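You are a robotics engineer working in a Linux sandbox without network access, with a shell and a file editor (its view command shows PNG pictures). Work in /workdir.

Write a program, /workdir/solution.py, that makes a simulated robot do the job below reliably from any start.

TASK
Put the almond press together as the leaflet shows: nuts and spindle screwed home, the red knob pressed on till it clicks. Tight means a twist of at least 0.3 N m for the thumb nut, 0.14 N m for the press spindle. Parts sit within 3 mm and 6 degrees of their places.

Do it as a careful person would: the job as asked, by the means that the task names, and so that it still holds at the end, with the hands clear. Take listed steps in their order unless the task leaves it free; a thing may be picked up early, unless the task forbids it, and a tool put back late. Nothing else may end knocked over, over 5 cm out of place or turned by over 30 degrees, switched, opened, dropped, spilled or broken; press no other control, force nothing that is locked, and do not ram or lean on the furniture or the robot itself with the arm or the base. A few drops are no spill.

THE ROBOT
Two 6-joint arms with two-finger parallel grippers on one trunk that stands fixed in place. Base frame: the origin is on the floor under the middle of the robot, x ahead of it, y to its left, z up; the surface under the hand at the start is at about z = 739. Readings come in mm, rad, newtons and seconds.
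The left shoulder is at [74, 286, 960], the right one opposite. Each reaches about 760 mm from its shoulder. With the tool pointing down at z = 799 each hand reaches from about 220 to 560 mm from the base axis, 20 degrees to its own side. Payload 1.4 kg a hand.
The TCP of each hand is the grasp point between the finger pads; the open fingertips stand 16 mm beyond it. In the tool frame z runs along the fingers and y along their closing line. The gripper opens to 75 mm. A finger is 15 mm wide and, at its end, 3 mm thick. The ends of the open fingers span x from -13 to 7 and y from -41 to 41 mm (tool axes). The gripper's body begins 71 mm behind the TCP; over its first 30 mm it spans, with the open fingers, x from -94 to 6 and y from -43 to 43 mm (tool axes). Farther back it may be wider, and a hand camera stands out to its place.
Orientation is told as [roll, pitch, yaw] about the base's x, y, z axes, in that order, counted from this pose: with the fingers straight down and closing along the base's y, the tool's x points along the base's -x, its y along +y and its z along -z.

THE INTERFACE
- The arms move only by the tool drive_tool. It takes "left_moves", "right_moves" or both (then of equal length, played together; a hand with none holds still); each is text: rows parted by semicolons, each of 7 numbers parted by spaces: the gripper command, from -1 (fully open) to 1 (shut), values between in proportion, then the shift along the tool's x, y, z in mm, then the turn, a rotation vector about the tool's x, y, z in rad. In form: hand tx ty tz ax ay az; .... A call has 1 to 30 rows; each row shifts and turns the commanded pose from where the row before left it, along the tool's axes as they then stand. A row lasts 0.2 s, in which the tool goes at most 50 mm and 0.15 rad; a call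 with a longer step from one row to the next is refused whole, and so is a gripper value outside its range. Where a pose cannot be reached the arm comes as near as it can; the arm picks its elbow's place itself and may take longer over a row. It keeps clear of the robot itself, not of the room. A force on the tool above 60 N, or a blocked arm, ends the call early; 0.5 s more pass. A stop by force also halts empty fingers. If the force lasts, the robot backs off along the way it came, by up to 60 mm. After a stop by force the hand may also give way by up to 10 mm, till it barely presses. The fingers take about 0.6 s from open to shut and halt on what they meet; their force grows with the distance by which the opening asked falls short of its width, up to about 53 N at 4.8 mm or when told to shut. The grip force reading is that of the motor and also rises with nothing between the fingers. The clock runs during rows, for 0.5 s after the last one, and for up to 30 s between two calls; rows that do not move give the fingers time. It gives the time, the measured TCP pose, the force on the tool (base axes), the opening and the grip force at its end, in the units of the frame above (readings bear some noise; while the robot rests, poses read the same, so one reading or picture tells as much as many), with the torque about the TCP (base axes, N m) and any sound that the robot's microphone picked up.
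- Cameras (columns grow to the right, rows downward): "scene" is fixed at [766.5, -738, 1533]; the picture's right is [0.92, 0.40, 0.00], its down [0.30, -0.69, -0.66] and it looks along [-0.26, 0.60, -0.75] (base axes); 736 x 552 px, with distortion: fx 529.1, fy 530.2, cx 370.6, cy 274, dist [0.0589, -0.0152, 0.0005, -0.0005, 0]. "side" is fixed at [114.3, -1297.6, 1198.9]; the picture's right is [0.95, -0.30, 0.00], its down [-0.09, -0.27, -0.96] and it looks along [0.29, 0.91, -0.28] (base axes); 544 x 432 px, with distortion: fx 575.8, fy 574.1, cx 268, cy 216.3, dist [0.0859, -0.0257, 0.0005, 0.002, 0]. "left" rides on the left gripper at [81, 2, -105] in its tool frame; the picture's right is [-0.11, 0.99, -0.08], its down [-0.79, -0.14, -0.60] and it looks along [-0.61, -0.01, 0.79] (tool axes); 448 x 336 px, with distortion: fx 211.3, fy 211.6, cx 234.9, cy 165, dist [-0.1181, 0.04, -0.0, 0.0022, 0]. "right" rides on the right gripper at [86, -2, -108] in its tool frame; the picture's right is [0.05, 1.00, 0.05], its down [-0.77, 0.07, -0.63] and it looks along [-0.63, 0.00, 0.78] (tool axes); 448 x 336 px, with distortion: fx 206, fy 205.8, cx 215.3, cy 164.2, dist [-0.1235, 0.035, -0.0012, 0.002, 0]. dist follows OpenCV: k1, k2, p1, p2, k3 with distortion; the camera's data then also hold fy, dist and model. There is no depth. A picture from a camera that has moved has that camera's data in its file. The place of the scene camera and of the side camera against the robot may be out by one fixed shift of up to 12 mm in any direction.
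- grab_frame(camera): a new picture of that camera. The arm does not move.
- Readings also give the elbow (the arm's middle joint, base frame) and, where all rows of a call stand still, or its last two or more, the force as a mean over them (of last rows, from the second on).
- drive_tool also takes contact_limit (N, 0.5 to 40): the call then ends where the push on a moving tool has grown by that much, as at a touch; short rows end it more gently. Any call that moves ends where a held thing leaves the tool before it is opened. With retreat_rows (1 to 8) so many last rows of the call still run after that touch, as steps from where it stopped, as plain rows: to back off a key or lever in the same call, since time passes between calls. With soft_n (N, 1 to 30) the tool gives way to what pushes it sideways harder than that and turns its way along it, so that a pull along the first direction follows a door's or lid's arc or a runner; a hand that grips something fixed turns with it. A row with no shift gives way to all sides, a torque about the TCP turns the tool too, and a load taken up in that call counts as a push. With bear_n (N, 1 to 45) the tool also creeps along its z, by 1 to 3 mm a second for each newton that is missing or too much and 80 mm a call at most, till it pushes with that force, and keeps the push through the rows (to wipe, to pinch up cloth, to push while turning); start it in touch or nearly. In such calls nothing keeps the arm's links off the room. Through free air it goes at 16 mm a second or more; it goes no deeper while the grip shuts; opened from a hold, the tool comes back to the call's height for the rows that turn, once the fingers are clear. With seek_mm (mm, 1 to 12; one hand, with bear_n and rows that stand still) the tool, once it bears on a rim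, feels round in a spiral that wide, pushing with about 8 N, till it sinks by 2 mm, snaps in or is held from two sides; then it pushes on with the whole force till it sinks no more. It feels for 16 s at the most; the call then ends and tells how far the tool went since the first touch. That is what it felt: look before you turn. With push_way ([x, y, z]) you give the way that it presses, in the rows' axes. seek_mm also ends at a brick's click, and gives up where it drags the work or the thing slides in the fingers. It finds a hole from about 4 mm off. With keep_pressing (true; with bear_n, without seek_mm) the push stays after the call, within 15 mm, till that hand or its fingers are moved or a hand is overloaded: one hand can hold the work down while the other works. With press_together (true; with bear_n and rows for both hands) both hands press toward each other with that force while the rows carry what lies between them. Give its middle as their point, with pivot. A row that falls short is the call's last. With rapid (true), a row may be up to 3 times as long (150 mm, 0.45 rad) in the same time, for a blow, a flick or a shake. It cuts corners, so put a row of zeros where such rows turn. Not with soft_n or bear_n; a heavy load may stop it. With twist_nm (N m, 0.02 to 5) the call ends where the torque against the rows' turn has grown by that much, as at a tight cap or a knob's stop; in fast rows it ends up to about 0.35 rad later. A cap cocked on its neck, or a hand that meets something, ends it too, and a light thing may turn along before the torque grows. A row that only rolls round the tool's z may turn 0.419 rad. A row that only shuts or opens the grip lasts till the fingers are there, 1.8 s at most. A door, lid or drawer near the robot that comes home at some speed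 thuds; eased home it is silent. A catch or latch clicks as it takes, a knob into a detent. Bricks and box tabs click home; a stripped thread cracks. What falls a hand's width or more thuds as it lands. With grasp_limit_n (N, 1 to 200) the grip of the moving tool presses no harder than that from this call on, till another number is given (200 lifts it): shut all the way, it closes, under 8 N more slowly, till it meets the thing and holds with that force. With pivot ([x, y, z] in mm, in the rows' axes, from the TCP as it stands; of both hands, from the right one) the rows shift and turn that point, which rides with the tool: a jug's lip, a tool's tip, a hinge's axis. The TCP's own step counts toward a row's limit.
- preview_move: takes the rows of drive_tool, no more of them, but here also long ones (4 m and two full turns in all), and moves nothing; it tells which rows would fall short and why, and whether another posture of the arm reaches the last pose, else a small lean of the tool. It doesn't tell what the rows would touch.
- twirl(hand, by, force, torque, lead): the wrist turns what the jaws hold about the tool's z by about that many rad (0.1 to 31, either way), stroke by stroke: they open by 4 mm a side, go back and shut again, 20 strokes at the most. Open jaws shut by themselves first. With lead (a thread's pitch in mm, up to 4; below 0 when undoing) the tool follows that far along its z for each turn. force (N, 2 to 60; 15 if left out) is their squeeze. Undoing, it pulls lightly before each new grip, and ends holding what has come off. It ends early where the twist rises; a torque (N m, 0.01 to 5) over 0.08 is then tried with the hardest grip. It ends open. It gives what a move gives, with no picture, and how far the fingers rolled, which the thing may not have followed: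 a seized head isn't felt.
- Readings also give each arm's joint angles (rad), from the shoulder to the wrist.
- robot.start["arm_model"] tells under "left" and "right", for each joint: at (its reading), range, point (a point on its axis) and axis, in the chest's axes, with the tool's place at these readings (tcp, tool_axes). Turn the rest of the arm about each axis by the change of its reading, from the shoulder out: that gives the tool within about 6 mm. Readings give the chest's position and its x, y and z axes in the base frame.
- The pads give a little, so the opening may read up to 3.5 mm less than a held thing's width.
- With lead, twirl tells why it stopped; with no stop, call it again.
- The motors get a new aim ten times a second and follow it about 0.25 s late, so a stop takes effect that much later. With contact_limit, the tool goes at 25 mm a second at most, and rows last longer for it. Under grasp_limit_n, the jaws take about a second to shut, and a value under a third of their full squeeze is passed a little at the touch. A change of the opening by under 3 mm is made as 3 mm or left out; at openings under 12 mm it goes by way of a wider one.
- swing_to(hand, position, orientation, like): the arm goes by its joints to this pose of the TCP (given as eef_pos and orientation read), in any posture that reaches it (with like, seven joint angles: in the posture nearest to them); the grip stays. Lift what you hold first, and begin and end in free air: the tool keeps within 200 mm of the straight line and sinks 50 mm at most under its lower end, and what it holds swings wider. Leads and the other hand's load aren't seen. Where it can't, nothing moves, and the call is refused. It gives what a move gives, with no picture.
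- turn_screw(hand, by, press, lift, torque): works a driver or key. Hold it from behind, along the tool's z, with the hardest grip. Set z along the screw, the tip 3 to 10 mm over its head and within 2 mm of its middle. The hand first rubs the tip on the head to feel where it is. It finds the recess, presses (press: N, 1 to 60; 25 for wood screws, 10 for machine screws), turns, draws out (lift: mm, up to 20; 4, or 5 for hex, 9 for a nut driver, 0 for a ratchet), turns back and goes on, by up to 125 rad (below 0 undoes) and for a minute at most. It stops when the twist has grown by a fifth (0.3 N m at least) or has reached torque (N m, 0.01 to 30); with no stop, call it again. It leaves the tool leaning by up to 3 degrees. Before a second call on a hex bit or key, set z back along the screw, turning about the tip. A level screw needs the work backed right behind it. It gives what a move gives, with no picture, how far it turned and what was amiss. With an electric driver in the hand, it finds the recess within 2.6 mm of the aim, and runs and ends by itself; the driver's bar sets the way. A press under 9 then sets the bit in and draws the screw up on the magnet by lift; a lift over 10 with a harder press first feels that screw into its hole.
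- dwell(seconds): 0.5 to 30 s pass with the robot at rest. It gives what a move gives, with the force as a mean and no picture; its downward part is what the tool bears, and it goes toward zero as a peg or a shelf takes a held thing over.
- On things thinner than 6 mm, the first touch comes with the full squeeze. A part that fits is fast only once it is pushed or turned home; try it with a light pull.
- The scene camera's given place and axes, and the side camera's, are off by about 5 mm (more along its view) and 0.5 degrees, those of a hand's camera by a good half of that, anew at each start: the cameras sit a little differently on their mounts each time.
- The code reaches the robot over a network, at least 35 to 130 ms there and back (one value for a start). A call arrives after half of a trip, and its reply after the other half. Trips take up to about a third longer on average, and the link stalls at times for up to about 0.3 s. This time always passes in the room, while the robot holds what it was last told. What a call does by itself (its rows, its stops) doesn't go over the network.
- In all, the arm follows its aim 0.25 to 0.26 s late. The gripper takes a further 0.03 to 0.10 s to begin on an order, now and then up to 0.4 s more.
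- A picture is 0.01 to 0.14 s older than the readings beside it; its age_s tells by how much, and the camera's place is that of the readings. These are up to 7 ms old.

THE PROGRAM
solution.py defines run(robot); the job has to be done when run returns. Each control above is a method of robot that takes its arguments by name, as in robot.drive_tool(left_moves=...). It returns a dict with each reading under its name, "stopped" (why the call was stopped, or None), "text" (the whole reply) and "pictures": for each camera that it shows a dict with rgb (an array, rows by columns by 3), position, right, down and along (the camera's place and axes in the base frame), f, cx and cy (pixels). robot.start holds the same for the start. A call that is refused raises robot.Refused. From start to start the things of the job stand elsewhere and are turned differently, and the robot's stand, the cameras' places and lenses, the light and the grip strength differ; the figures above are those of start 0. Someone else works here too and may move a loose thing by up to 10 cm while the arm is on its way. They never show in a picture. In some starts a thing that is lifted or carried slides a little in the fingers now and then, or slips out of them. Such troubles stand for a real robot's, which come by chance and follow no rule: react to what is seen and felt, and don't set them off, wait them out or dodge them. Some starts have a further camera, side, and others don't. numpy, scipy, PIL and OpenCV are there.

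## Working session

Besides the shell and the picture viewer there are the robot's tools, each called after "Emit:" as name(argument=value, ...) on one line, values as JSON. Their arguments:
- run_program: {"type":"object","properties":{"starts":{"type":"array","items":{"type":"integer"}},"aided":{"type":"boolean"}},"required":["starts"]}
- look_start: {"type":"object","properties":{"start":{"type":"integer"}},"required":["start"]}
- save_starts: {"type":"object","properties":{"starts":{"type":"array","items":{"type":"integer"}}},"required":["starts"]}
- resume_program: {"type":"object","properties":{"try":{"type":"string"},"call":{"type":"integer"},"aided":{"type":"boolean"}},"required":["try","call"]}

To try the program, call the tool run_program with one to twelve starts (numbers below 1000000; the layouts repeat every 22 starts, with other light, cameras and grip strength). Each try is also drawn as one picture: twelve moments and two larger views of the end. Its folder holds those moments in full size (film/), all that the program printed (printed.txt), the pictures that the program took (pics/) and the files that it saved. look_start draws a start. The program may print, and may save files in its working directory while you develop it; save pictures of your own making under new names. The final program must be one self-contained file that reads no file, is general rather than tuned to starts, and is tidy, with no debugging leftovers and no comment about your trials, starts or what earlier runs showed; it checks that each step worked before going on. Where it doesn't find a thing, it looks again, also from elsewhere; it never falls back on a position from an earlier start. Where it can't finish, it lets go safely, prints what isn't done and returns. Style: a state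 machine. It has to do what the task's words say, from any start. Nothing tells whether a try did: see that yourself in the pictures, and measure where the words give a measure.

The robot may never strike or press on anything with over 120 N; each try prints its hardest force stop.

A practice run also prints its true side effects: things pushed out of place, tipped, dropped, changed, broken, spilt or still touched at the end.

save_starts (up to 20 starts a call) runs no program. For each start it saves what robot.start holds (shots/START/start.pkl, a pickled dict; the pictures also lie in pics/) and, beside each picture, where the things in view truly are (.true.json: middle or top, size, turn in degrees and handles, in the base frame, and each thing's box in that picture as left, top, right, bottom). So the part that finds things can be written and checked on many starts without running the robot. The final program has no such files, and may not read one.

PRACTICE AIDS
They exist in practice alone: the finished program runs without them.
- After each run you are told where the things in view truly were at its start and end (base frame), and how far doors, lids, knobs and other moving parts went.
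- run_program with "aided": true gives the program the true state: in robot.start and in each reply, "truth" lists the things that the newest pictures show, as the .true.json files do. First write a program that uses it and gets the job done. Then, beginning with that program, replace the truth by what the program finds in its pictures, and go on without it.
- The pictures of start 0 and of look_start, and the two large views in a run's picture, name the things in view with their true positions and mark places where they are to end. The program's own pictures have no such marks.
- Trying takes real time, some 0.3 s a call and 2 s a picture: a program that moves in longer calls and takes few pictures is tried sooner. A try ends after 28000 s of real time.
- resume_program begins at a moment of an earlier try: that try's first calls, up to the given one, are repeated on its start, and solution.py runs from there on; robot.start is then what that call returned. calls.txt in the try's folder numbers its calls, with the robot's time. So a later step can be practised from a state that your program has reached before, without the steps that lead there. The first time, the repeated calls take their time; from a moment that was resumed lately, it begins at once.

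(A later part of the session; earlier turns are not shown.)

Emit:
run_program(starts=[198,199,200,201,202])

```text
start 198: the program ran to its end; ended at 1143 s after 641 calls; force stops 0; side effects: none; picture: runs/056_start198/film.png
truly, at the start (base frame, mm): press base middle [476.0, -94.0, 839.0], turned -166.0 degrees; catch cup middle [309.0, -40.0, 757.0], turned 131.0 degrees; cup strainer middle [254.0, 220.0, 752.0], turned -147.0 degrees; drip pan middle [413.0, 134.0, 751.0], turned -70.0 degrees; sieve plate middle [290.0, 366.0, 749.0], turned 52.0 degrees; pulp basket middle [429.0, 373.0, 768.0], turned -8.0 degrees; press ram middle [589.0, 248.0, 772.0], turned -91.0 degrees; thrust cap middle [690.0, -434.0, 746.0], turned -46.0 degrees; press yoke middle [465.0, -355.0, 749.0], turned -73.0 degrees; spacer tube middle [585.0, -302.0, 794.0], turned -168.0 degrees; spacer tube middle [590.0, -365.0, 794.0], turned -8.0 degrees; press spindle middle [643.0, -161.0, 750.0], turned -49.0 degrees; press knob middle [372.0, -398.0, 747.0], turned 142.0 degrees; thumb nut middle [377.0, -314.0, 747.0], turned 87.0 degrees; thumb nut middle [576.0, -518.0, 747.0], turned 36.0 degrees; spindle holder middle [590.0, -365.0, 753.0], turned -85.0 degrees
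truly, at the end (base frame, mm): press base middle [353.0, -106.0, 839.0], turned -149.0 degrees; catch cup middle [322.0, -55.0, 779.0], turned 132.0 degrees; cup strainer middle [323.0, -55.0, 794.0], turned -134.0 degrees; drip pan middle [360.0, -118.0, 823.0], turned -149.0 degrees; pulp basket middle [371.0, -136.0, 849.0], turned -35.0 degrees; press ram middle [371.0, -135.0, 852.0], turned -130.0 degrees; thrust cap middle [372.0, -134.0, 883.0], turned -15.0 degrees; press yoke middle [371.0, -135.0, 922.0], turned 31.0 degrees; spacer tube middle [306.0, -172.0, 862.0], turned -129.0 degrees; spacer tube middle [435.0, -96.0, 862.0], turned 17.0 degrees; press spindle middle [643.0, -161.0, 750.0], turned -50.0 degrees; press knob middle [372.0, -398.0, 747.0], turned 142.0 degrees; thumb nut middle [377.0, -314.0, 747.0], turned 87.0 degrees; thumb nut middle [598.0, -400.0, 776.0], turned 52.0 degrees
Not fitted: nut, nut, spindle, knob. Last trouble: the nut is not to be seen.

start 199: the program ran to its end; ended at 1855 s after 958 calls; force stops 0; side effects: none; picture: runs/056_start199/film.png
truly, at the start (base frame, mm): press base middle [517.0, -262.0, 846.0], turned 79.0 degrees; catch cup middle [276.0, -217.0, 764.0], turned -13.0 degrees; cup strainer middle [500.0, 150.0, 758.0], turned -10.0 degrees; drip pan middle [450.0, -29.0, 757.0], turned -118.0 degrees; sieve plate middle [582.0, 246.0, 755.0], turned 28.0 degrees; pulp basket middle [659.0, -68.0, 774.0], turned 49.0 degrees; press ram middle [572.0, 74.0, 778.0], turned -34.0 degrees; thrust cap middle [382.0, -457.0, 752.0], turned 163.0 degrees; press yoke middle [225.0, -721.0, 755.0], turned -170.0 degrees; spacer tube middle [577.0, -457.0, 801.0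], turned 170.0 degrees; spacer tube middle [571.0, -520.0, 801.0], turned -178.0 degrees; press spindle middle [364.0, -621.0, 756.0], turned 0.0 degrees; press knob middle [314.0, -98.0, 753.0], turned -28.0 degrees; thumb nut middle [248.0, -322.0, 753.0], turned -81.0 degrees; thumb nut middle [413.0, -633.0, 753.0], turned 179.0 degrees; spindle holder middle [571.0, -520.0, 760.0], turned -96.0 degrees
truly, at the end (base frame, mm): press base middle [439.0, -215.0, 846.0], turned 80.0 degrees; catch cup middle [498.0, -226.0, 785.0], turned -102.0 degrees; cup strainer middle [499.0, -226.0, 800.0], turned -49.0 degrees; drip pan middle [425.0, -213.0, 829.0], turned 82.0 degrees; sieve plate middle [405.0, -210.0, 832.0], turned 8.0 degrees; pulp basket middle [405.0, -210.0, 855.0], turned 42.0 degrees; press ram middle [405.0, -209.0, 859.0], turned -64.0 degrees; thrust cap middle [405.0, -209.0, 890.0], turned -157.0 degrees; press yoke middle [405.0, -210.0, 929.0], turned -100.0 degrees; spacer tube middle [419.0, -134.0, 868.0], turned -155.0 degrees; spacer tube middle [393.0, -283.0, 868.0], turned -171.0 degrees; press spindle middle [405.0, -210.0, 940.0], turned -157.0 degrees; press knob middle [405.0, -210.0, 978.0], turned 122.0 degrees; thumb nut middle [418.0, -135.0, 941.0], turned 121.0 degrees; thumb nut middle [393.0, -284.0, 941.0], turned -88.0 degrees; spindle holder middle [571.0, -520.0, 760.0], turned -96.0 degrees

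start 200: the program ran to its end; ended at 1830 s after 936 calls; force stops 0; side effects: none; picture: runs/056_start200/film.png
truly, at the start (base frame, mm): press base middle [475.0, -108.0, 839.0], turned 172.0 degrees; catch cup middle [389.0, 57.0, 761.0], turned 80.0 degrees; cup strainer middle [420.0, -354.0, 755.0], turned 169.0 degrees; drip pan middle [568.0, 121.0, 754.0], turned -88.0 degrees; sieve plate middle [530.0, -548.0, 753.0], turned -9.0 degrees; pulp basket middle [519.0, 394.0, 771.0], turned -90.0 degrees; press ram middle [434.0, 264.0, 774.0], turned -9.0 degrees; thrust cap middle [404.0, -435.0, 749.0], turned -39.0 degrees; press yoke middle [505.0, -384.0, 753.0], turned -89.0 degrees; spacer tube middle [567.0, -352.0, 796.0], turned -137.0 degrees; spacer tube middle [572.0, -412.0, 796.0], turned -29.0 degrees; press spindle middle [658.0, -294.0, 753.0], turned 155.0 degrees; press knob middle [343.0, -477.0, 750.0], turned 59.0 degrees; thumb nut middle [308.0, 344.0, 751.0], turned -178.0 degrees; thumb nut middle [363.0, 133.0, 751.0], turned -94.0 degrees; spindle holder middle [572.0, -412.0, 757.0], turned -85.0 degrees
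truly, at the end (base frame, mm): press base middle [365.0, -107.0, 839.0], turned 177.0 degrees; catch cup middle [368.0, -49.0, 781.0], turned 117.0 degrees; cup strainer middle [368.0, -49.0, 796.0], turned -114.0 degrees; drip pan middle [365.0, -120.0, 824.0], turned 177.0 degrees; sieve plate middle [364.0, -138.0, 826.0], turned 78.0 degrees; pulp basket middle [364.0, -138.0, 848.0], turned -141.0 degrees; press ram middle [364.0, -138.0, 852.0], turned -64.0 degrees; thrust cap middle [363.0, -139.0, 882.0], turned -22.0 degrees; press yoke middle [364.0, -139.0, 920.0], turned -3.0 degrees; spacer tube middle [436.0, -143.0, 861.0], turned -114.0 degrees; spacer tube middle [292.0, -136.0, 861.0], turned 24.0 degrees; press spindle middle [364.0, -139.0, 930.0], turned -51.0 degrees; press knob middle [364.0, -139.0, 966.0], turned 117.0 degrees; thumb nut middle [436.0, -143.0, 931.0], turned -32.0 degrees; thumb nut middle [291.0, -136.0, 931.0], turned 149.0 degrees; spindle holder middle [571.0, -412.0, 757.0], turned -85.0 degrees

start 201: the program ran to its end; ended at 2141 s after 1159 calls; force stops 0; side effects: none; picture: runs/056_start201/film.png
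truly, at the start (base frame, mm): press base middle [553.0, -73.0, 845.0], turned -110.0 degrees; catch cup middle [381.0, -169.0, 766.0], turned -98.0 degrees; cup strainer middle [326.0, -81.0, 760.0], turned -78.0 degrees; drip pan middle [467.0, 136.0, 759.0], turned 99.0 degrees; sieve plate middle [411.0, -385.0, 758.0], turned 162.0 degrees; pulp basket middle [618.0, 158.0, 776.0], turned 115.0 degrees; press ram middle [502.0, 267.0, 780.0], turned -46.0 degrees; thrust cap middle [308.0, -347.0, 755.0], turned -19.0 degrees; press yoke middle [676.0, -281.0, 758.0], turned -97.0 degrees; spacer tube middle [530.0, -224.0, 802.0], turned -154.0 degrees; spacer tube middle [516.0, -283.0, 802.0], turned 45.0 degrees; press spindle middle [292.0, -298.0, 759.0], turned 129.0 degrees; press knob middle [443.0, 442.0, 756.0], turned 80.0 degrees; thumb nut middle [383.0, -9.0, 756.0], turned 142.0 degrees; thumb nut middle [289.0, -199.0, 756.0], turned -12.0 degrees; spindle holder middle [516.0, -283.0, 762.0], turned -103.0 degrees
truly, at the end (base frame, mm): press base middle [375.0, 135.0, 845.0], turned -127.0 degrees; catch cup middle [329.0, 169.0, 786.0], turned -86.0 degrees; cup strainer middle [330.0, 169.0, 801.0], turned -46.0 degrees; drip pan middle [385.0, 126.0, 829.0], turned -128.0 degrees; sieve plate middle [401.0, 115.0, 831.0], turned -117.0 degrees; pulp basket middle [401.0, 114.0, 854.0], turned 133.0 degrees; press ram middle [401.0, 114.0, 858.0], turned -72.0 degrees; thrust cap middle [401.0, 114.0, 888.0], turned 93.0 degrees; press yoke middle [402.0, 115.0, 926.0], turned -127.0 degrees; spacer tube middle [358.0, 57.0, 867.0], turned -107.0 degrees; spacer tube middle [446.0, 173.0, 867.0], turned 100.0 degrees; press spindle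 middle [402.0, 115.0, 936.0], turned 170.0 degrees; press knob middle [402.0, 115.0, 972.0], turned 33.0 degrees; thumb nut middle [357.0, 57.0, 937.0], turned -58.0 degrees; thumb nut middle [445.0, 172.0, 937.0], turned -156.0 degrees; spindle holder middle [516.0, -283.0, 762.0], turned -103.0 degrees

start 202: the program ran to its end; ended at 1963 s after 996 calls; force stops 0; side effects: none; picture: runs/056_start202/film.png
truly, at the start (base frame, mm): press base middle [508.0, 49.0, 836.0], turned -89.0 degrees; catch cup middle [565.0, 258.0, 756.0], turned 115.0 degrees; cup strainer middle [285.0, 363.0, 750.0], turned -156.0 degrees; drip pan middle [522.0, 390.0, 749.0], turned -87.0 degrees; sieve plate middle [332.0, 118.0, 747.0], turned 99.0 degrees; pulp basket middle [417.0, 273.0, 766.0], turned -117.0 degrees; press ram middle [433.0, 511.0, 770.0], turned 76.0 degrees; thrust cap middle [440.0, -295.0, 744.0], turned 170.0 degrees; press yoke middle [351.0, -349.0, 747.0], turned 155.0 degrees; spacer tube middle [445.0, -136.0, 792.0], turned 146.0 degrees; spacer tube middle [478.0, -188.0, 792.0], turned 117.0 degrees; press spindle middle [683.0, -140.0, 748.0], turned -73.0 degrees; press knob middle [262.0, -38.0, 745.0], turned -22.0 degrees; thumb nut middle [346.0, -242.0, 745.0], turned 110.0 degrees; thumb nut middle [396.0, -95.0, 745.0], turned -117.0 degrees; spindle holder middle [478.0, -188.0, 752.0], turned -58.0 degrees
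truly, at the end (base frame, mm): press base middle [363.0, 170.0, 836.0], turned -113.0 degrees; catch cup middle [308.0, 193.0, 776.0], turned 92.0 degrees; cup strainer middle [307.0, 193.0, 792.0], turned 102.0 degrees; drip pan middle [377.0, 164.0, 820.0], turned -111.0 degrees; sieve plate middle [394.0, 156.0, 822.0], turned 85.0 degrees; pulp basket middle [394.0, 157.0, 845.0], turned -124.0 degrees; press ram middle [393.0, 156.0, 849.0], turned 22.0 degrees; thrust cap middle [394.0, 157.0, 880.0], turned -133.0 degrees; press yoke middle [394.0, 157.0, 918.0], turned -113.0 degrees; spacer tube middle [423.0, 225.0, 858.0], turned -174.0 degrees; spacer tube middle [365.0, 89.0, 858.0], turned 154.0 degrees; press spindle middle [394.0, 157.0, 928.0], turned 100.0 degrees; press knob middle [394.0, 157.0, 965.0], turned 24.0 degrees; thumb nut middle [422.0, 225.0, 929.0], turned 3.0 degrees; thumb nut middle [365.0, 89.0, 929.0], turned 99.0 degrees; spindle holder middle [476.0, -187.0, 752.0], turned -58.0 degrees
```

```bash
cd /workdir; ls runs/056_start198 runs/056_start198/film; cat runs/056_start198/printed.txt | tail; ls runs/056_start198/pics | wc -l; tail -5 runs/056_start198/calls.txt | cut -c1-300
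```

```text
runs/056_start198:
calls.txt
film
film.png
pics
printed.txt
solution.py

runs/056_start198/film:
00_0s.png
01_165s.png
02_353s.png
03_472s.png
04_601s.png
05_663s.png
06_744s.png
07_831s.png
08_910s.png
09_975s.png
10_1056s.png
11_1143s.png
Not fitted: nut, nut, spindle, knob. Last trouble: the nut is not to be seen.
464
637 1135.0 s swing_to
638 1135.8 s swing_to
639 1136.5 s swing_to
640 1137.3 s swing_to
641 1142.8 s drive_tool
```

View /workdir/runs/056_start198/film.png

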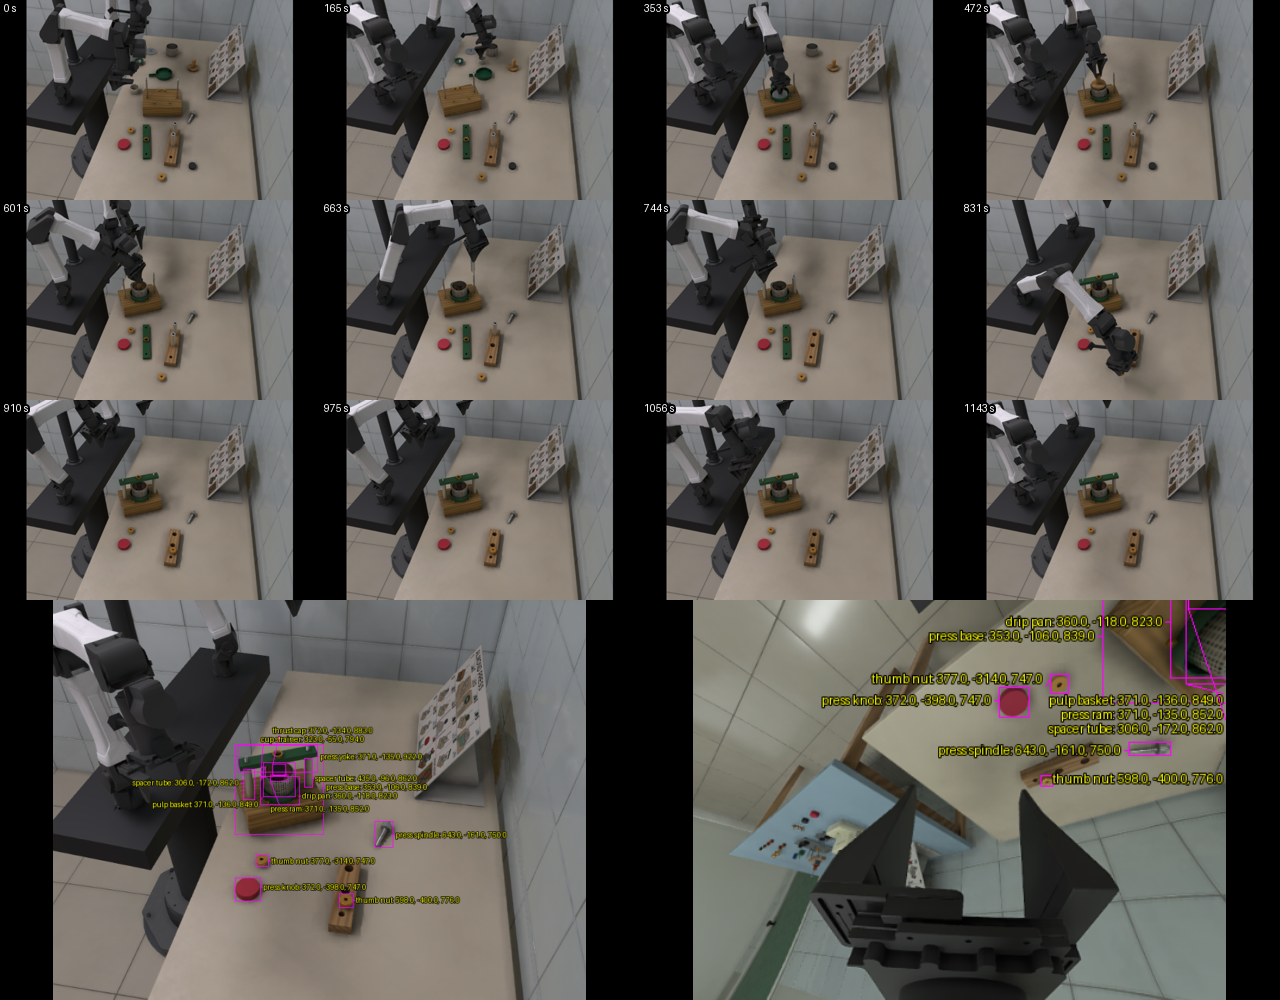

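```bash
cd /workdir && awk '$2>800 && $2<930' runs/056_start198/calls.txt | cut -c1-120 | tr '\n' ';'; echo; ls runs/056_start198/pics | tail -120 | grep png | tr '\n' ' '; cat dev/p.py
```

```text
473 801.4 s drive_tool;474 803.0 s drive_tool;475 804.1 s drive_tool;476 804.9 s swing_to;477 807.3 s drive_tool;478 807.3 s grab_frame;479 807.5 s grab_frame;480 807.7 s grab_frame;481 807.9 s grab_frame;482 809.0 s swing_to;483 814.8 s drive_tool;484 815.6 s swing_to;485 822.1 s drive_tool;486 823.1 s drive_tool;487 823.1 s grab_frame;488 825.0 s drive_tool;489 827.5 s drive_tool;490 828.9 s drive_tool;491 831.2 s drive_tool;492 831.3 s grab_frame;493 835.1 s drive_tool;494 835.8 s swing_to;495 836.6 s swing_to;496 837.3 s swing_to;497 838.5 s drive_tool;498 839.2 s swing_to;499 841.6 s drive_tool;500 847.0 s drive_tool;501 847.0 s grab_frame;502 850.9 s drive_tool;503 850.9 s grab_frame;504 855.3 s drive_tool;505 855.4 s grab_frame;506 857.1 s swing_to;507 859.7 s drive_tool;508 860.5 s swing_to;509 865.8 s drive_tool;510 865.9 s grab_frame;511 866.0 s grab_frame;512 866.8 s swing_to;513 869.3 s drive_tool;514 869.4 s grab_frame;515 874.1 s drive_tool;516 874.2 s grab_frame;517 877.6 s drive_tool;518 877.6 s grab_frame;519 882.0 s drive_tool;520 882.0 s grab_frame;521 884.6 s drive_tool;522 884.7 s grab_frame;523 884.8 s grab_frame;524 888.4 s drive_tool;525 889.1 s swing_to;526 891.7 s drive_tool;527 891.7 s grab_frame;528 895.9 s drive_tool;529 896.0 s grab_frame;530 899.2 s drive_tool;531 899.2 s grab_frame;532 903.0 s drive_tool;533 903.0 s grab_frame;534 906.4 s drive_tool;535 906.5 s grab_frame;536 909.5 s drive_tool;537 909.5 s grab_frame;538 913.9 s drive_tool;539 927.8 s swing_to;540 928.6 s swing_to;541 928.6 s grab_frame;542 928.7 s grab_frame;543 929.5 s swing_to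;
526_right.png 528_right.png 533_scene.png 534_side.png 537_left.png 539_left.png 541_left.png 543_left.png 545_left.png 546_scene.png 550_right.png 552_right.png 554_right.png 556_right.png 558_right.png 560_scene.png 564_scene.png 565_side.png 568_left.png 570_left.png 572_left.png 574_left.png 576_left.png 577_scene.png 581_right.png 583_right.png 585_right.png 587_right.png 589_right.png 591_scene.png 593_scene.png 594_side.png 597_left.png 599_left.png 601_left.png 603_left.png 605_left.png 606_scene.png 610_right.png 612_right.png 614_right.png 616_right.png 618_right.png 620_scene.png 622_scene.png 623_side.png 626_left.png 628_left.png 630_left.png 632_left.png 634_left.png 635_scene.png 639_right.png 641_right.png 643_right.png 645_right.png 647_right.png 649_scene.png 655_right.png 657_right.png """p.py RUN cols scale crop(x0,y0,x1,y1|-) cam n1 n2-n3 ... : montage of raw pictures"""
import sys,glob,cv2; sys.path.insert(0,'/workdir/dev'); from mont import mont
run=glob.glob('/workdir/runs/%s*'%sys.argv[1])[0]; fs=[f for n in sys.argv[6:] for k in (range(int(n.split('-')[0]),int(n.split('-')[-1])+1)) for f in glob.glob('%s/pics/%03d_%s*.png'%(run,k,sys.argv[5].strip('-')))]
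c=[0,0,9999,9999] if sys.argv[4]=='-' else list(map(int,sys.argv[4].split(',')))
mont([cv2.imread(f)[c[1]:c[3],c[0]:c[2],::-1].copy() for f in fs],int(sys.argv[2]),'/workdir/v/a.png',float(sys.argv[3]),[f.split('/')[-1][:-4] for f in fs])
```

```bash
cd /workdir && wc -l src/*.py && cat src/65_looking.py
```

```text
    97 src/00_head.py
   137 src/10_solids.py
    49 src/15_shapes.py
   197 src/20_picture.py
   101 src/30_belief.py
    58 src/35_kinematics.py
   284 src/40_arm.py
   211 src/50_world.py
   115 src/55_routes.py
   323 src/60_finding.py
   135 src/65_looking.py
   164 src/70_gripping.py
   266 src/75_handling.py
   177 src/80_arranging.py
    98 src/82_raking.py
   124 src/85_fastening.py
   206 src/90_job.py
  2742 total
# ---------------------------------------------------------------- looking

# Where the left hand stands to see its side of the table: TCP, bearing and tilt. The right hand mirrors it.
TOUR = [((290, 280, 1015), 0.0, 0.05), ((300, 245, 1020), 1.2, 0.1), ((400, 270, 1050), 0.45, 0.4),
        ((390, 190, 1050), -0.35, 0.45), ((270, 150, 1015), -1.1, 0.05)]


def tour(arm, stray=0.0):
    """Views from the hand all over its side of the table, from places that stray by so many rad."""
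    world, mirror, views = arm.world, np.sign(SHOULDER[arm.side][1]), []
    for place, toward, tilt in TOUR:
        q = inverse(arm.side, pose(hand_axes(mirror * toward, tilt), np.multiply(place, [1, mirror, 1])))
        q = q + stray * world.rng.uniform(-1, 1, 6) * [0.5, 0, 0, 0.5, 0, 1]
        q = np.minimum(q, JOINT_HIGH + arm.value[OFFSET] - 0.02)
        if Space(arm).clearance(q[None])[0] > 15:
            travel(arm, q)
            views.append(View(world, arm.side))
    if arm.side == "right":
        travel(arm, tucked(1.15))
    views.append(View(world, "scene"))
    tuck(arm, 0)
    return views


def survey(world, stray=0.0):
    for arm in world.arms.values():
        tuck(arm, 0)
    views = [View(world, camera) for camera in world.fixed]
    for arm in world.arms.values():
        views += tour(arm, stray)
    make_out(world, views)


def vantage(arm, point, things=(), nearest=190.0, unlike=None):
    """Joint angles from which the hand's camera sees a point and some things well, or None.

    `unlike` is the place of another camera whose view this one is to cross.
    """
    world, count = arm.world, 1500
    draw = functools.partial(world.rng.uniform, size=count)
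    toward = bearing(point - SHOULDER[arm.side]) + draw(-1.3, 1.3)
    slant, distance = draw(0.35, 1.3) if things else draw(0.2, 0.85), draw(nearest, nearest + 330)
    sights = hand_axes(toward, slant)[:, :, 2]
    R = hand_axes(toward + draw(-0.45, 0.45), slant - draw(0.2, 0.5))
    q = arm.solve(pose(R, point - distance[:, None] * sights - R @ arm.camera.value[:3, 3]))
    merit = 200 / distance * np.exp(-0.15 * q[:, 4] ** 2 - 0.08 * q[:, 5] ** 2)
    if unlike is not None:
        merit *= 0.3 + abs(np.sin(toward - bearing(point - unlike)))
    order = np.argsort(-np.nan_to_num(merit))
    order = order[roomy(arm, q[order])][:400]
    order = order[Space(arm).clearance(q[order], WIDE_OPEN) > 35][:40:4] if len(order) else order
    if not len(order):
        return None
    screens = [STAND, *(thing.body() for thing in world.known()), *world.other(arm).bodies()]

    def shown(i):
        camera = arm.tool_at(q[i]) @ arm.camera.value
        return np.prod([0.1 + Sighting(thing, arm.lens, camera, screens).outline.shown for thing in things])

    return q[max(order, key=lambda i: merit[i] * shown(i))]


def look_at(arm, point, things=(), **wishes):
    """Brings the hand's camera to bear on a point. False if it cannot."""
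    q = vantage(arm, point, things, **wishes)
    path = None if q is None else route(arm, q)
    if path is not None:
        arm.asked = arm.asked if arm.held else WIDE_OPEN
        arm.follow(path, settle=3)
    return path is not None


def measure(world, cameras, things):
    """Fits things in a new picture of each camera. Gives each thing's best quality."""
    best = dict.fromkeys(things, 0.0)
    for camera in cameras:
        for thing, quality in world.fit(world.picture(camera), things).items():
            best[thing] = max(best[thing], quality)
    return best


def still_there(world, camera, thing):
    """Measures a thing on the table anew, among its neighbours. False if it is not about where it was."""
    picture, turns = world.picture(camera), len(PATCHES[thing.kind][2]) > 1
    world.anchor(picture, but=[thing])
    quality = world.track(picture, thing, [flat(across, 0.015 * across * turns, 0.3) for across in (1.5, 7)])
    return quality is None or quality >= 0.45


def views_of(world, spot, nearest):
    """Two views of a spot on the table that cross each other, from the nearer hand."""
    arm, views = min(world.arms.values(), key=lambda arm: arm.reach(spot)), []
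    make_way(arm)
    for camera in ("scene", arm.side):
        if look_at(arm, spot, nearest=nearest, unlike=world.cameras[camera].T[:3, 3]):
            views.append(View(world, arm.side))
    return views


def scour(world, thing):
    """Looks from near by at a missing thing's last place, and at the spots that were most like it."""
    spots = [spot for spot in (thing.at, *thing.hunches) if world.top.inside(spot) > -25]
    nearest = 520 if missing(world, ("base", "leaflet")) else 330  # so as to stay above whatever is missing
    for _ in range(5):
        if spots and not thing.found:
            views = views_of(world, np.array([*spots[0][:2], world.level]), nearest)
            calibrate(world, views)
            if views and find(world, thing, views, 0.3):
                weed(world, views)
            spots = [spot for spot in spots if norm((spot - spots[0])[:2]) > 80]


def search(world, thing):
    """Looks for a thing that is not where it was: first about that place, then all over the table."""
    last = np.array([*thing.at[:2], world.level])
    thing.put(world.table, thing.T, np.zeros(6))
    thing.seat = None
    for arm in world.arms.values():
        make_way(arm)
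    thing.found = False
    views = [View(world, "scene"), *views_of(world, last, 400)]
    weed(world, views)
    for lost in missing(world):
        find(world, lost, views, 0.3)
    weed(world, views)
    if missing(world):
        survey(world, stray=0.3)


def glance(world):
    """Looks for any loose thing that the fixed camera no longer shows where it was."""
    qualities = world.anchor(world.picture("scene"))
    doubtful = [thing for thing, quality in qualities.items() if quality < 0.28 and thing.parent is world.table]
    if doubtful:
        search(world, doubtful[0])
```

```bash
cd /workdir && ls runs/056_start198/pics | grep png | awk -F_ '$1>470 && $1<530' | tr '\n' ' '; python3 dev/p.py 056_start198 4 0.7 - right 486-522
```

```text
473_right.png 478_scene.png 481_right.png 484_right.png 485_scene.png 486_left.png 489_right.png 490_scene.png 491_left.png 501_right.png 502_scene.png 503_left.png 504_scene.png 510_right.png 515_scene.png 524_scene.png 526_right.png 528_right.png 
```

View /workdir/v/a.png

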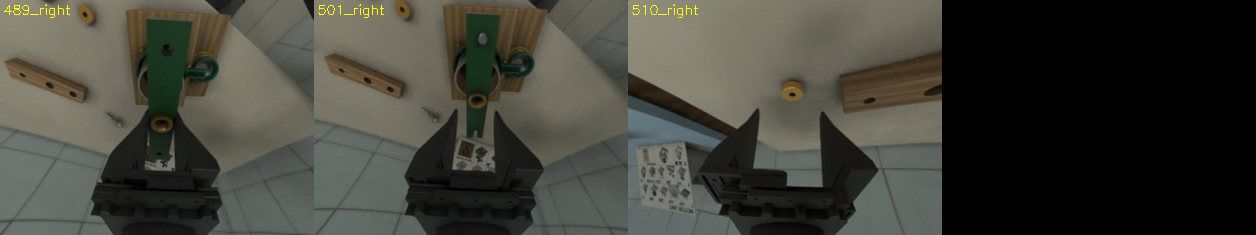

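```bash
cd /workdir && cat src/70_gripping.py src/75_handling.py
```

```text
# ---------------------------------------------------------------- choosing grips

# How each part is held: the height of the fingertips on it, its width there, the room to leave beside each
# finger, the squeeze (N), its weight (N), and into how many like positions it can be turned.
Hold = collections.namedtuple("Hold", "tip width room squeeze weight turns")
HOLDS = {
    "cup": Hold(25, 51, 9, 25, 0.3, 36),
    "strainer": Hold(14, 54.6, 9, 30, 0.2, 36),
    "pan": Hold(7, 3, 9, HARDEST, 0.8, 1),
    "sieve": Hold(6.5, 9, 9, HARDEST, 0.4, 36),
    "basket": Hold(38, 3, 9, HARDEST, 0.6, 36),
    "ram": Hold(48, 22.8, 8, HARDEST, 0.4, 36),
    "cap": Hold(2.5, 31.2, 8, HARDEST, 0.1, 36),
    "tube": Hold(56, 19, 9, HARDEST, 0.4, 36),
    "yoke": Hold(2.5, 30.6, 8, HARDEST, 1.0, 2),
    "nut": Hold(4, 28, 8, HARDEST, 0.2, 36),
    "spindle": Hold(57, 26.2, 8, HARDEST, 0.5, 36),
    "knob": Hold(3, 54.6, 9, HARDEST, 0.2, 36)}
# What lies too far off for that is fetched by the flats of its head, or aslant by the near side of its rim.
FAR_HOLDS = {
    "spindle": Hold(6.5, 14, 14, HARDEST, 0.5, 1),
    "strainer": Hold(14.5, 6, 10.5, HARDEST, 0.2, 36),
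    "cup": Hold(25, 6, 10.5, HARDEST, 0.3, 36),
    "basket": Hold(46, 6, 10.5, HARDEST, 0.6, 36),
    "pan": Hold(12, 6, 10.5, HARDEST, 0.8, 1)}
RIM_RADII = {"strainer": 25.6, "cup": 23.3, "basket": 36.3, "pan": 47.0}
BITE = np.array([0.5, 0.0, 9.0])  # the middle of the pads' ends, in tool axes
TILTS = np.radians([-25, -12, 0, 10, 20, 28, 35, 41, 46, 50, 55, 62, 70])

Plan = collections.namedtuple("Plan", "cost arm grip")


def gape(hold):
    return min(hold.width + 2 * hold.room, WIDE_OPEN)


def hold_for(thing, grip):
    """In the usual hold the jaws close square to the thing's axis."""
    return (HOLDS if abs(grip[2, 1]) < 0.1 else FAR_HOLDS)[thing.kind]


def slanted(grip, angle):
    """A grip that is rocked about the pads' ends, which raises one jaw above the other."""
    return grip @ pose(rx(angle), BITE) @ pose(p=-BITE)


def headroom(thing):
    """How far above its grip the hand comes in and lifts off."""
    return 60.0 if thing.kind == "tube" else 35.0 + (thing.seat.depth if thing.seat else 0)


def spins(count):
    return pose(rz(np.arange(count) * 2 * PI / count))


def grip_pose(tip, toward, tilt):
    """The tool's pose with the pads over the point `tip`, and their lowest corner level with it."""
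    R = hand_axes(toward, tilt)
    return pose(R, tip + UP * (5.7 * math.cos(tilt) + 8 * abs(math.sin(tilt))) - R @ BITE)


def grips(thing):
    """Tool poses in a thing's frame that hold it, and the turns of the thing that leave them as good."""
    size, hold = thing.scale.value[0], HOLDS[thing.kind]
    if thing.kind == "spindle" and lean(thing.T) > 1:
        level = thing.T[:3, :3].T @ rz(bearing(thing.T[:3, 2]))
        axes = [level @ hand_axes(toward, tilt) for toward in (0, PI) for tilt in np.radians(np.arange(-32, 47, 6))]
        round_head = [pose(R, -R @ (BITE - 2 * UP)) for R in axes]
        tip, across = size * FAR_HOLDS["spindle"].tip * UP, (-1.75, -PI / 2, -1.4, 1.4, PI / 2, 1.75)
        on_its_flats = [pose(level) @ grip_pose(tip - 1.5 * heading(toward), toward, tilt)
                        for toward in across for tilt in np.radians([35, 42, 48, 52, 55])]
        return shift(z=size * 62.5) @ np.array(round_head + on_its_flats), spins(1)
    radius, angles = RIM_RADII.get(thing.kind, 0), [PI / 2]
    if thing.kind == "pan":  # between its ribs, and away from its spout
        angles = [a + b for a in (0, PI / 2, PI) for b in (-0.35, -0.17, 0, 0.17, 0.35)]
    on_wall = [(radius * heading(angle), angle + s * PI / 2, s) for angle in angles for s in (-1, 1)]
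    places = on_wall if thing.kind in ("pan", "basket", "yoke") else [(np.zeros(3), 0, 0)]
    poses = [grip_pose(size * (spot + hold.tip * UP), toward, tilt) for spot, toward, _ in places for tilt in TILTS]
    if radius:
        poses += [slanted(grip_pose(size * (spot + FAR_HOLDS[thing.kind].tip * UP), toward, 0), -s * slant)
                  for spot, toward, s in on_wall for slant in (0.45, 0.6, 0.7, 0.8)]
    return np.array(poses), spins(hold.turns if hold.turns > 2 else 1)


def effort(space, poses, rise, opening):
    """How awkward it is to come straight down on each of some tool poses from `rise` mm above; inf if it can't be."""
    shape = poses.shape[:-2]
    poses, openings = poses.reshape(-1, 4, 4), np.broadcast_to(opening, shape).ravel()
    batches = np.array_split(np.arange(len(poses)), 1 + len(poses) // 1000)
    return np.concatenate([batch_effort(space, poses[some], rise, openings[some]) for some in batches]).reshape(shape)


def batch_effort(space, poses, rise, openings):
    arm = space.arm
    q = arm.solve(np.array([shift(z=share * rise) @ poses for share in (0, 0.4, 1)]))
    cost, able = np.full(len(poses), np.inf), np.flatnonzero(roomy(arm, q).all(0))
    if len(able):
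        q = q[:, able]
        middles, radii = arm.balls(q.reshape(-1, 6), np.tile(openings[able], 3))
        radii = radii + np.minimum(0.06 * norm(middles[0] - poses[able[0], :3, 3]) - 1.5, 4)
        gaps = space.gaps(middles, radii, table=False).reshape(3, -1).min(0)
        floor = (middles[:len(able), :, 2] - radii)[:, radii > 9].min(-1) - space.level
        slant = np.arccos(-poses[able, 2, 2].clip(-1, 1))
        strain = (0.5 * q[0, :, 4] ** 2 + 0.15 * q[0, :, 5] ** 2 + np.maximum(1 - q[..., 2].min(0), 0) ** 2 * 3
                  + (slant - 0.15) ** 2 + 2 / (1 + np.maximum(gaps, 0) / 2)
                  + arm.world.whim * arm.world.rng.random(len(able)))
        cost[able] = np.where((gaps > -0.5) & (floor > 0), strain, np.inf)
    return cost


class Grips:
    """The ways to hold a thing, and the effort of taking it so with either arm where it now lies."""

    def __init__(self, world, thing, without=()):
        self.thing, self.arms, self.without = thing, list(world.arms.values()), [thing, *without]
        poses, self.turns = grips(thing)
        hand = np.vstack([HAND_BALLS, *(arm.camera_ball() for arm in self.arms)])
        self.poses = np.array([T for T in poses
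                               if (thing.body(np.eye(4)).distance(apply(T, hand[:, :3])) > hand[:, 3] + 4).all()])
        holds = [hold_for(thing, T) for T in self.poses]
        self.gapes = np.array([gape(hold) for hold in holds])
        self.usual = np.array([hold is HOLDS[thing.kind] for hold in holds])
        self.taking = self.efforts(thing.T @ self.turns, headroom(thing)) + 4 * ~self.usual

    def efforts(self, places, rise, extra=(), narrower=0.0):
        """By arm, by pose of the thing and by grip."""
        spaces = [Space(arm, but=self.without, extra=extra, alone=True) for arm in self.arms]
        tools = places[..., None, :, :] @ self.poses
        return np.array([effort(space, tools, rise, self.gapes - narrower) for space in spaces])

    def fitting(self, seat):
        """The effort of taking the thing into a seat, by arm and by grip."""
        places = seat.pose() @ spins(HOLDS[self.thing.kind].turns)
        steep = (places[:, None] @ self.poses)[..., 2, 2] < -0.45
        return np.where(steep & self.usual, self.efforts(places, seat.depth + 14, narrower=6), np.inf).min(1)

    def plan(self, later=0.0):
        """The easiest way to take the thing, counting the efforts that follow. None if there is none."""
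        costs = self.taking.min(1) + later
        arm, grip = np.unravel_index(costs.argmin(), costs.shape)
        if costs.min() < np.inf:
            return Plan(costs.min(), self.arms[arm], self.turns[self.taking[arm, :, grip].argmin()] @ self.poses[grip])
        return None


def hindrance(world, thing):
    """The loose part that most keeps the hands from a thing, or None."""
    loose = [other for other in world.known() if other.kind in HOLDS and not other.seat and other is not thing]
    plan = Grips(world, thing, without=loose).plan()
    if not plan:
        return None
    (middles,), radii = plan.arm.balls(plan.arm.solve(thing.T @ plan.grip)[None], gape(hold_for(thing, plan.grip)))
    gaps = {other: (other.body().distance(middles) - radii).min() for other in loose}
    return min((other for other in loose if gaps[other] < 10), key=gaps.get, default=None)


def handiest(arm, targets, rise):
    """Of some poses for the held thing, the one that the arm takes it to most easily."""
    for grace in (0, 3, 6, 9):  # it may sit some mm higher in the jaws than was planned
        tools = shift(z=grace) @ targets @ inv(arm.held.value)
        efforts = effort(Space(arm, alone=True), tools, rise - grace, arm.opening + 8)
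        if efforts.min() < np.inf:
            return efforts.argmin()
    raise Trouble(f"the {arm.held.kind} cannot be set down as it is held")
# ---------------------------------------------------------------- picking up and setting down

# The pan is loose between its pins. This is how far each part of its stack moves before the pan goes along.
PAN_PLAY = {"pan": 0.0, "sieve": 0.8, "basket": 2.0, "ram": 2.8, "cap": 3.3}


class Seat:
    """Where a part belongs: a place on its host, and how deep it goes in or over from the top."""

    def __init__(self, world, kind, host, place, depth):
        self.base, self.host = world.the("base"), world.the(host)
        self.kind, self.place, self.nominal_depth = kind, place, depth

    @property
    def depth(self):
        return self.nominal_depth * self.host.scale.value[0]

    def pose(self, height=0.0):
        return pose(self.base.T[:3, :3], self.host.point(*self.place)[:3, 3] + height * UP)

    def nearest(self, thing):
        """Of the like poses that a part can have here, the one nearest to its own."""
        return min(self.pose() @ spins(HOLDS[self.kind].turns), key=lambda T: norm(gap(T, thing.T)[3:]))

    def take(self, thing):
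        """Notes that a part has been left here, and may have sunk the rest of its way."""
        T = self.nearest(thing)
        x, y, height = thing.at - T[:3, 3]
        thing.seat = self
        thing.put(self.base, shift(x / 2, y / 2, np.clip(height / 3, 0, 5)) @ T,
                  flat(1.2 + math.hypot(x, y) / 3, 0.03, np.clip(height / 3, 1.5, 5), 0.025))

    def holds(self, thing):
        """Whether a part sits right. One that has sunk into a deep seat is centred by it, whatever it seems."""
        miss = gap(self.nearest(thing), thing.T)
        return norm(miss[:2]) < min(self.depth, 8) and miss[2] < 3 and norm(miss[3:5]) < 0.09 and abs(miss[5]) < 0.09

    def off_axis(self, thing):
        """The level way from the spindle's axis to a part."""
        return (thing.at - self.base.point(y=AXIS_Y)[:3, 3]) * [1, 1, 0]


def grasp(arm, T, rise, width, squeeze):
    """Comes straight down on a tool pose and shuts the jaws on something of about this width."""
    above = shift(z=rise) @ T
    arm.follow(arm.line(above, 40.0), settle=3)
    arm.move(T, speed=30.0, within=1.5)
    if norm(gap(arm.T, T)[:3]) > 6.5:
        raise Trouble(f"the {arm.side} hand does not get to its grip")
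    arm.shut(squeeze)
    if not max(width - 5.5, 0.4) < arm.opening < width + 5.5:
        raise Trouble(f"the jaws shut to {arm.opening:.1f} mm, not to {width:.0f}")


def pick(plan, thing):
    """Takes a thing up after a close look. False, with nothing touched, if the plan no longer suits."""
    arm, hold, rise = plan.arm, hold_for(thing, plan.grip), headroom(thing)
    world, planned = arm.world, thing.T @ plan.grip
    arm.asked = WIDE_OPEN
    travel(arm, arm.solve(shift(z=rise) @ planned))
    if not still_there(world, arm.side, thing):
        search(world, thing)
        return False
    T = thing.T @ plan.grip
    if norm(gap(planned, T) * [1, 1, 0.5, 0, 0, 60]) > 8 or np.isnan(arm.solve(np.array([T, shift(z=rise) @ T]))).any():
        return False
    arm.asked = gape(hold)
    grasp(arm, T, rise - 8, hold.width * world.size, hold.squeeze)
    # A rim that is pinched aslant rocks into line with the pads, as far as their opening tells.
    slant, slant_left = math.asin(plan.grip[2, 1]) * (thing.kind in RIM_RADII), max(arm.opening - 3, 0) / 9
    bite, ideal = pose(p=BITE), inv(slanted(plan.grip, slant - np.clip(slant, -slant_left, slant_left)))
    slid = gap(bite, inv(arm.T) @ T @ bite) * [1, 0, 1, 0, 1, 0]
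    thing.put(arm, arm.T @ nudge(bite, slid) @ inv(bite) @ ideal, np.zeros(6))
    firm, pinched = [1.2, 0.4, 1.0, 0.012, 0.025, 0.02], [1.2, 0.8, 1, 0.05 + 0.2 * abs(slant), 0.04, 0.1]
    thing.loosen(thing.play(BITE, firm if hold.width > 8 else pinched))
    arm.held, arm.load, thing.seat = thing, hold.weight, None
    arm.follow(arm.line(shift(z=rise) @ T, 35.0))
    return True


def let_go(arm):
    """Opens the jaws round the held thing and draws the hand off upward."""
    kind, arm.held, arm.load = arm.held.kind, None, 0.0
    arm.open(arm.opening + 2 * HOLDS[kind].room - 2)
    withdraw(arm, 60.0 if kind == "tube" else 35.0)


def back_off(arm):
    """Lifts the hand off whatever it is at, with the jaws opened unless they still hold a part."""
    if arm.held and (arm.slipped or arm.opening < 0.3):
        arm.held.put(arm.world.table, arm.held.T, np.zeros(6))
        arm.held, arm.load = None, 0.0
    arm.take_over()
    if not arm.held and arm.asked < 10:
        arm.open(arm.opening + 16)
    for _ in range(5):
        here, above = Space(arm).clearance(np.array([arm.q, arm.solve(shift(z=35) @ arm.T)]))
        if here < 12 and not above < min(here, 0) - 8:
            withdraw(arm, 35)


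def withdraw(arm, rise):
    """Lifts the hand straight up, as far as the arm goes."""
    path = arm.solve(np.array([shift(z=share * rise) @ arm.T for share in eased(2 + int(rise / 8))]))
    path = path[~np.isnan(path[:, 0])]
    if len(path):
        arm.follow(path, touching=True)


def carry(arm, target):
    """Takes the held thing to a pose in free air, and sees how it sits in the jaws by now."""
    thing, world = arm.held, arm.world
    travel(arm, arm.through([target @ inv(thing.value)])[0])
    picture = world.picture(arm.side)
    world.anchor(picture, but=[thing])
    world.track(picture, thing, [thing.play(BITE, k * np.array([1, 0.1, 1, 0.01, 0.03, 0.005])) for k in (0.5, 4)])


def set_down(arm, targets):
    """Sets the held thing on the table at one of some poses."""
    thing, world = arm.held, arm.world
    target = inv(world.table.T) @ targets[handiest(arm, targets, 30)]
    make_way(arm)
    carry(arm, shift(z=30) @ world.table.T @ target)
    target = world.table.T @ target
    arm.move(shift(z=6) @ target @ inv(thing.value), speed=30.0)
    arm.follow(arm.line(shift(z=-3) @ target @ inv(thing.value), 10.0), touching=True)
    thing.put(world.table, pose(target[:3, :3], [*thing.at[:2], target[2, 3]]), flat(1.2, 0.015))
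    let_go(arm)
    if not still_there(world, arm.side, thing):
        search(world, thing)


class Fitting:
    """Brings the held part into its seat, watched by both hands' cameras and the fixed one."""

    def __init__(self, arm, seat):
        self.arm, self.world, self.thing, self.seat = arm, arm.world, arm.held, seat
        turns = spins(HOLDS[seat.kind].turns)
        self.turn = turns[handiest(arm, seat.pose() @ turns, seat.depth + 14)]
        self.cameras = [arm.side, "scene"]

    def tool(self, height, aside=(0, 0)):
        """The tool pose that has the part so high above its seat."""
        return shift(*aside) @ self.seat.pose(height) @ self.turn @ inv(self.thing.value)

    def angles(self, height, aside):
        return self.arm.pinpoint(self.tool(height, aside), self.thing.value[:3, 3])

    def height(self):
        return self.thing.at[2] - self.seat.pose()[2, 3]

    def astray(self):
        return norm((self.thing.at - self.seat.pose()[:3, 3])[:2]) > 7

    def watch(self):
        parts = [thing for thing in self.world.known() if thing.seat or thing.kind == "base" or thing is self.thing]
        return measure(self.world, self.cameras, parts)[self.thing]

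    def approach(self):
        arm, helper = self.arm, self.world.other(self.arm)
        carry(arm, self.seat.pose(self.seat.depth + 14) @ self.turn)
        if look_at(helper, self.thing.at, [self.thing, self.seat.host], unlike=arm.camera.T[:3, 3]):
            self.cameras.append(helper.side)
        self.watch()

    def line_up(self, aside):
        """Sets the wrist so that a dip of the shoulder alone leads the part into the seat's mouth."""
        arm = self.arm
        for attempt in range(6):
            mouth = self.angles(self.seat.depth, aside)
            if attempt == 5 or norm((mouth - arm.q)[3:] * [250, 180, 80]) < 0.45:
                return mouth
            arm.turn_joints(np.concatenate([arm.q[:3], mouth[3:]]), 2, settle=4)

    def dip(self, aside, depth):
        """Dips the part so deep into the mouth. Where the shoulder's arc slants, the wrist soon has to help."""
        arm, mouth = self.arm, self.line_up(aside)
        goal, reach = arm.q, arm.reach(self.thing.at) - 20
        slants = self.thing.at[2] < SHOULDER[arm.side][2] - 0.2 * reach
        goal[1] = mouth[1] + (2.5 if slants else depth) / reach
        arm.turn_joints(goal, 2 + int(abs(goal[1] - arm.q[1]) * reach / 1.6), touching=True)
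        if slants:
            arm.turn_joints(self.angles(self.seat.depth - depth, aside), 4, touching=True)

    def enter(self):
        """Pecks at the mouth, looking anew each time and trying ever further round it, till the part goes in."""
        arm, thing, depth = self.arm, self.thing, self.seat.depth
        for attempt in range(12):
            aside = 0.9 * math.sqrt(max(attempt - 1, 0)) * heading(2.4 * attempt)[:2]
            if self.astray():
                withdraw(arm, max(depth + 14 - self.height(), 0))
                arm.move(self.tool(depth + 14, aside), speed=20.0, within=3.0)
            arm.move(self.tool(depth + 4.5, aside), speed=20.0, within=2.0)
            self.watch()
            if not self.astray():
                self.dip(aside, min(depth + 3, 8))
            if self.height() < max(depth - 4, 1.8) and not self.astray():
                return
            thing.loosen(thing.play(BITE, [0.5, 0.1, 0.5, 0.01, 0.02, 0.003]))
            withdraw(arm, 5)
        raise Trouble(f"the {thing.kind} does not go in")

    def lower(self):
        """Takes the part down to the bottom of its seat, with a small circling where it sticks."""
        arm = self.arm
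        arm.follow(arm.line(self.tool(-3), 18.0), touching=True)
        for radius in (2, 3.5, 5):
            if self.height() < 2.5:
                return
            circle = [self.tool(max(self.height() - 8, -3), radius * heading(angle)[:2])
                      for angle in np.linspace(0, 2 * PI, 12)]
            arm.follow(arm.through([arm.T, *circle]), touching=True)
            arm.follow(arm.line(self.tool(-3), 18.0), touching=True)
        if self.astray():
            raise Trouble(f"the {self.thing.kind} has gone down beside its seat")

    def shove(self, place):
        """Brings the part to a place just off the bottom of its seat, pushing along what it sits in."""
        aside, lead = (place - self.seat.pose()[:3, 3])[:2], np.zeros(2)
        lift = 0.5 if self.thing.kind == "cap" else 1.5
        for _ in range(5):
            self.arm.turn_joints(self.angles(lift, aside + lead), 2, settle=3, touching=True)
            if self.height() > max(self.seat.depth - 4, lift + 3.5):
                raise Trouble(f"the {self.thing.kind} has come up out of its seat")
            short = (place - self.thing.at)[:2]
            if norm(short) < 0.7:
                return
            lead = np.clip(lead + 0.8 * short, -7, 7)

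    def centre(self):
        """Draws the pan under the spindle's axis by the held part, and then sets that part there too."""
        pan, thing = self.world.the("pan"), self.thing
        for attempt in range(3):
            for part in (part for part in map(self.world.the, PAN_PLAY) if part.seat):
                part.loosen(flat(1.5, 0.02))
            self.watch()
            axis, stray = self.seat.base.point(y=AXIS_Y)[:3, 3], self.seat.off_axis(pan)
            if norm(stray) < 1.4 or thing is pan or attempt == 2:
                break
            self.shove(axis - PAN_PLAY[thing.kind] * unit(stray))
        if norm(self.seat.off_axis(thing)) > 0.8:
            self.shove(axis)

    def release(self):
        self.seat.take(self.thing)
        let_go(self.arm)


def watch_press(world, cameras, pushed=1.0):
    """Measures the press as it stands, which a hand may have pushed by about so many mm."""
    base = world.the("base")
    base.loosen(flat(pushed, 0.012 * pushed))
    return measure(world, cameras, [base, *(thing for thing in world.known() if thing.seat)])


def inspect(world, thing, cameras):
    """Measures a part at its seat, and again from new places unless it plainly sits right. False if it isn't there."""
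    if cameras and watch_press(world, cameras)[thing] >= 0.5 and thing.seat.holds(thing):
        return True
    near, far = sorted(world.arms.values(), key=lambda arm: arm.reach(thing.at))
    make_way(near)
    look_at(near, thing.at, [thing])
    look_at(far, thing.at, [thing], unlike=near.camera.T[:3, 3])
    thing.loosen(flat(2.0, 0.05, 2.5, 0.05))
    return watch_press(world, [near.side, far.side, "scene"])[thing] >= 0.3
```

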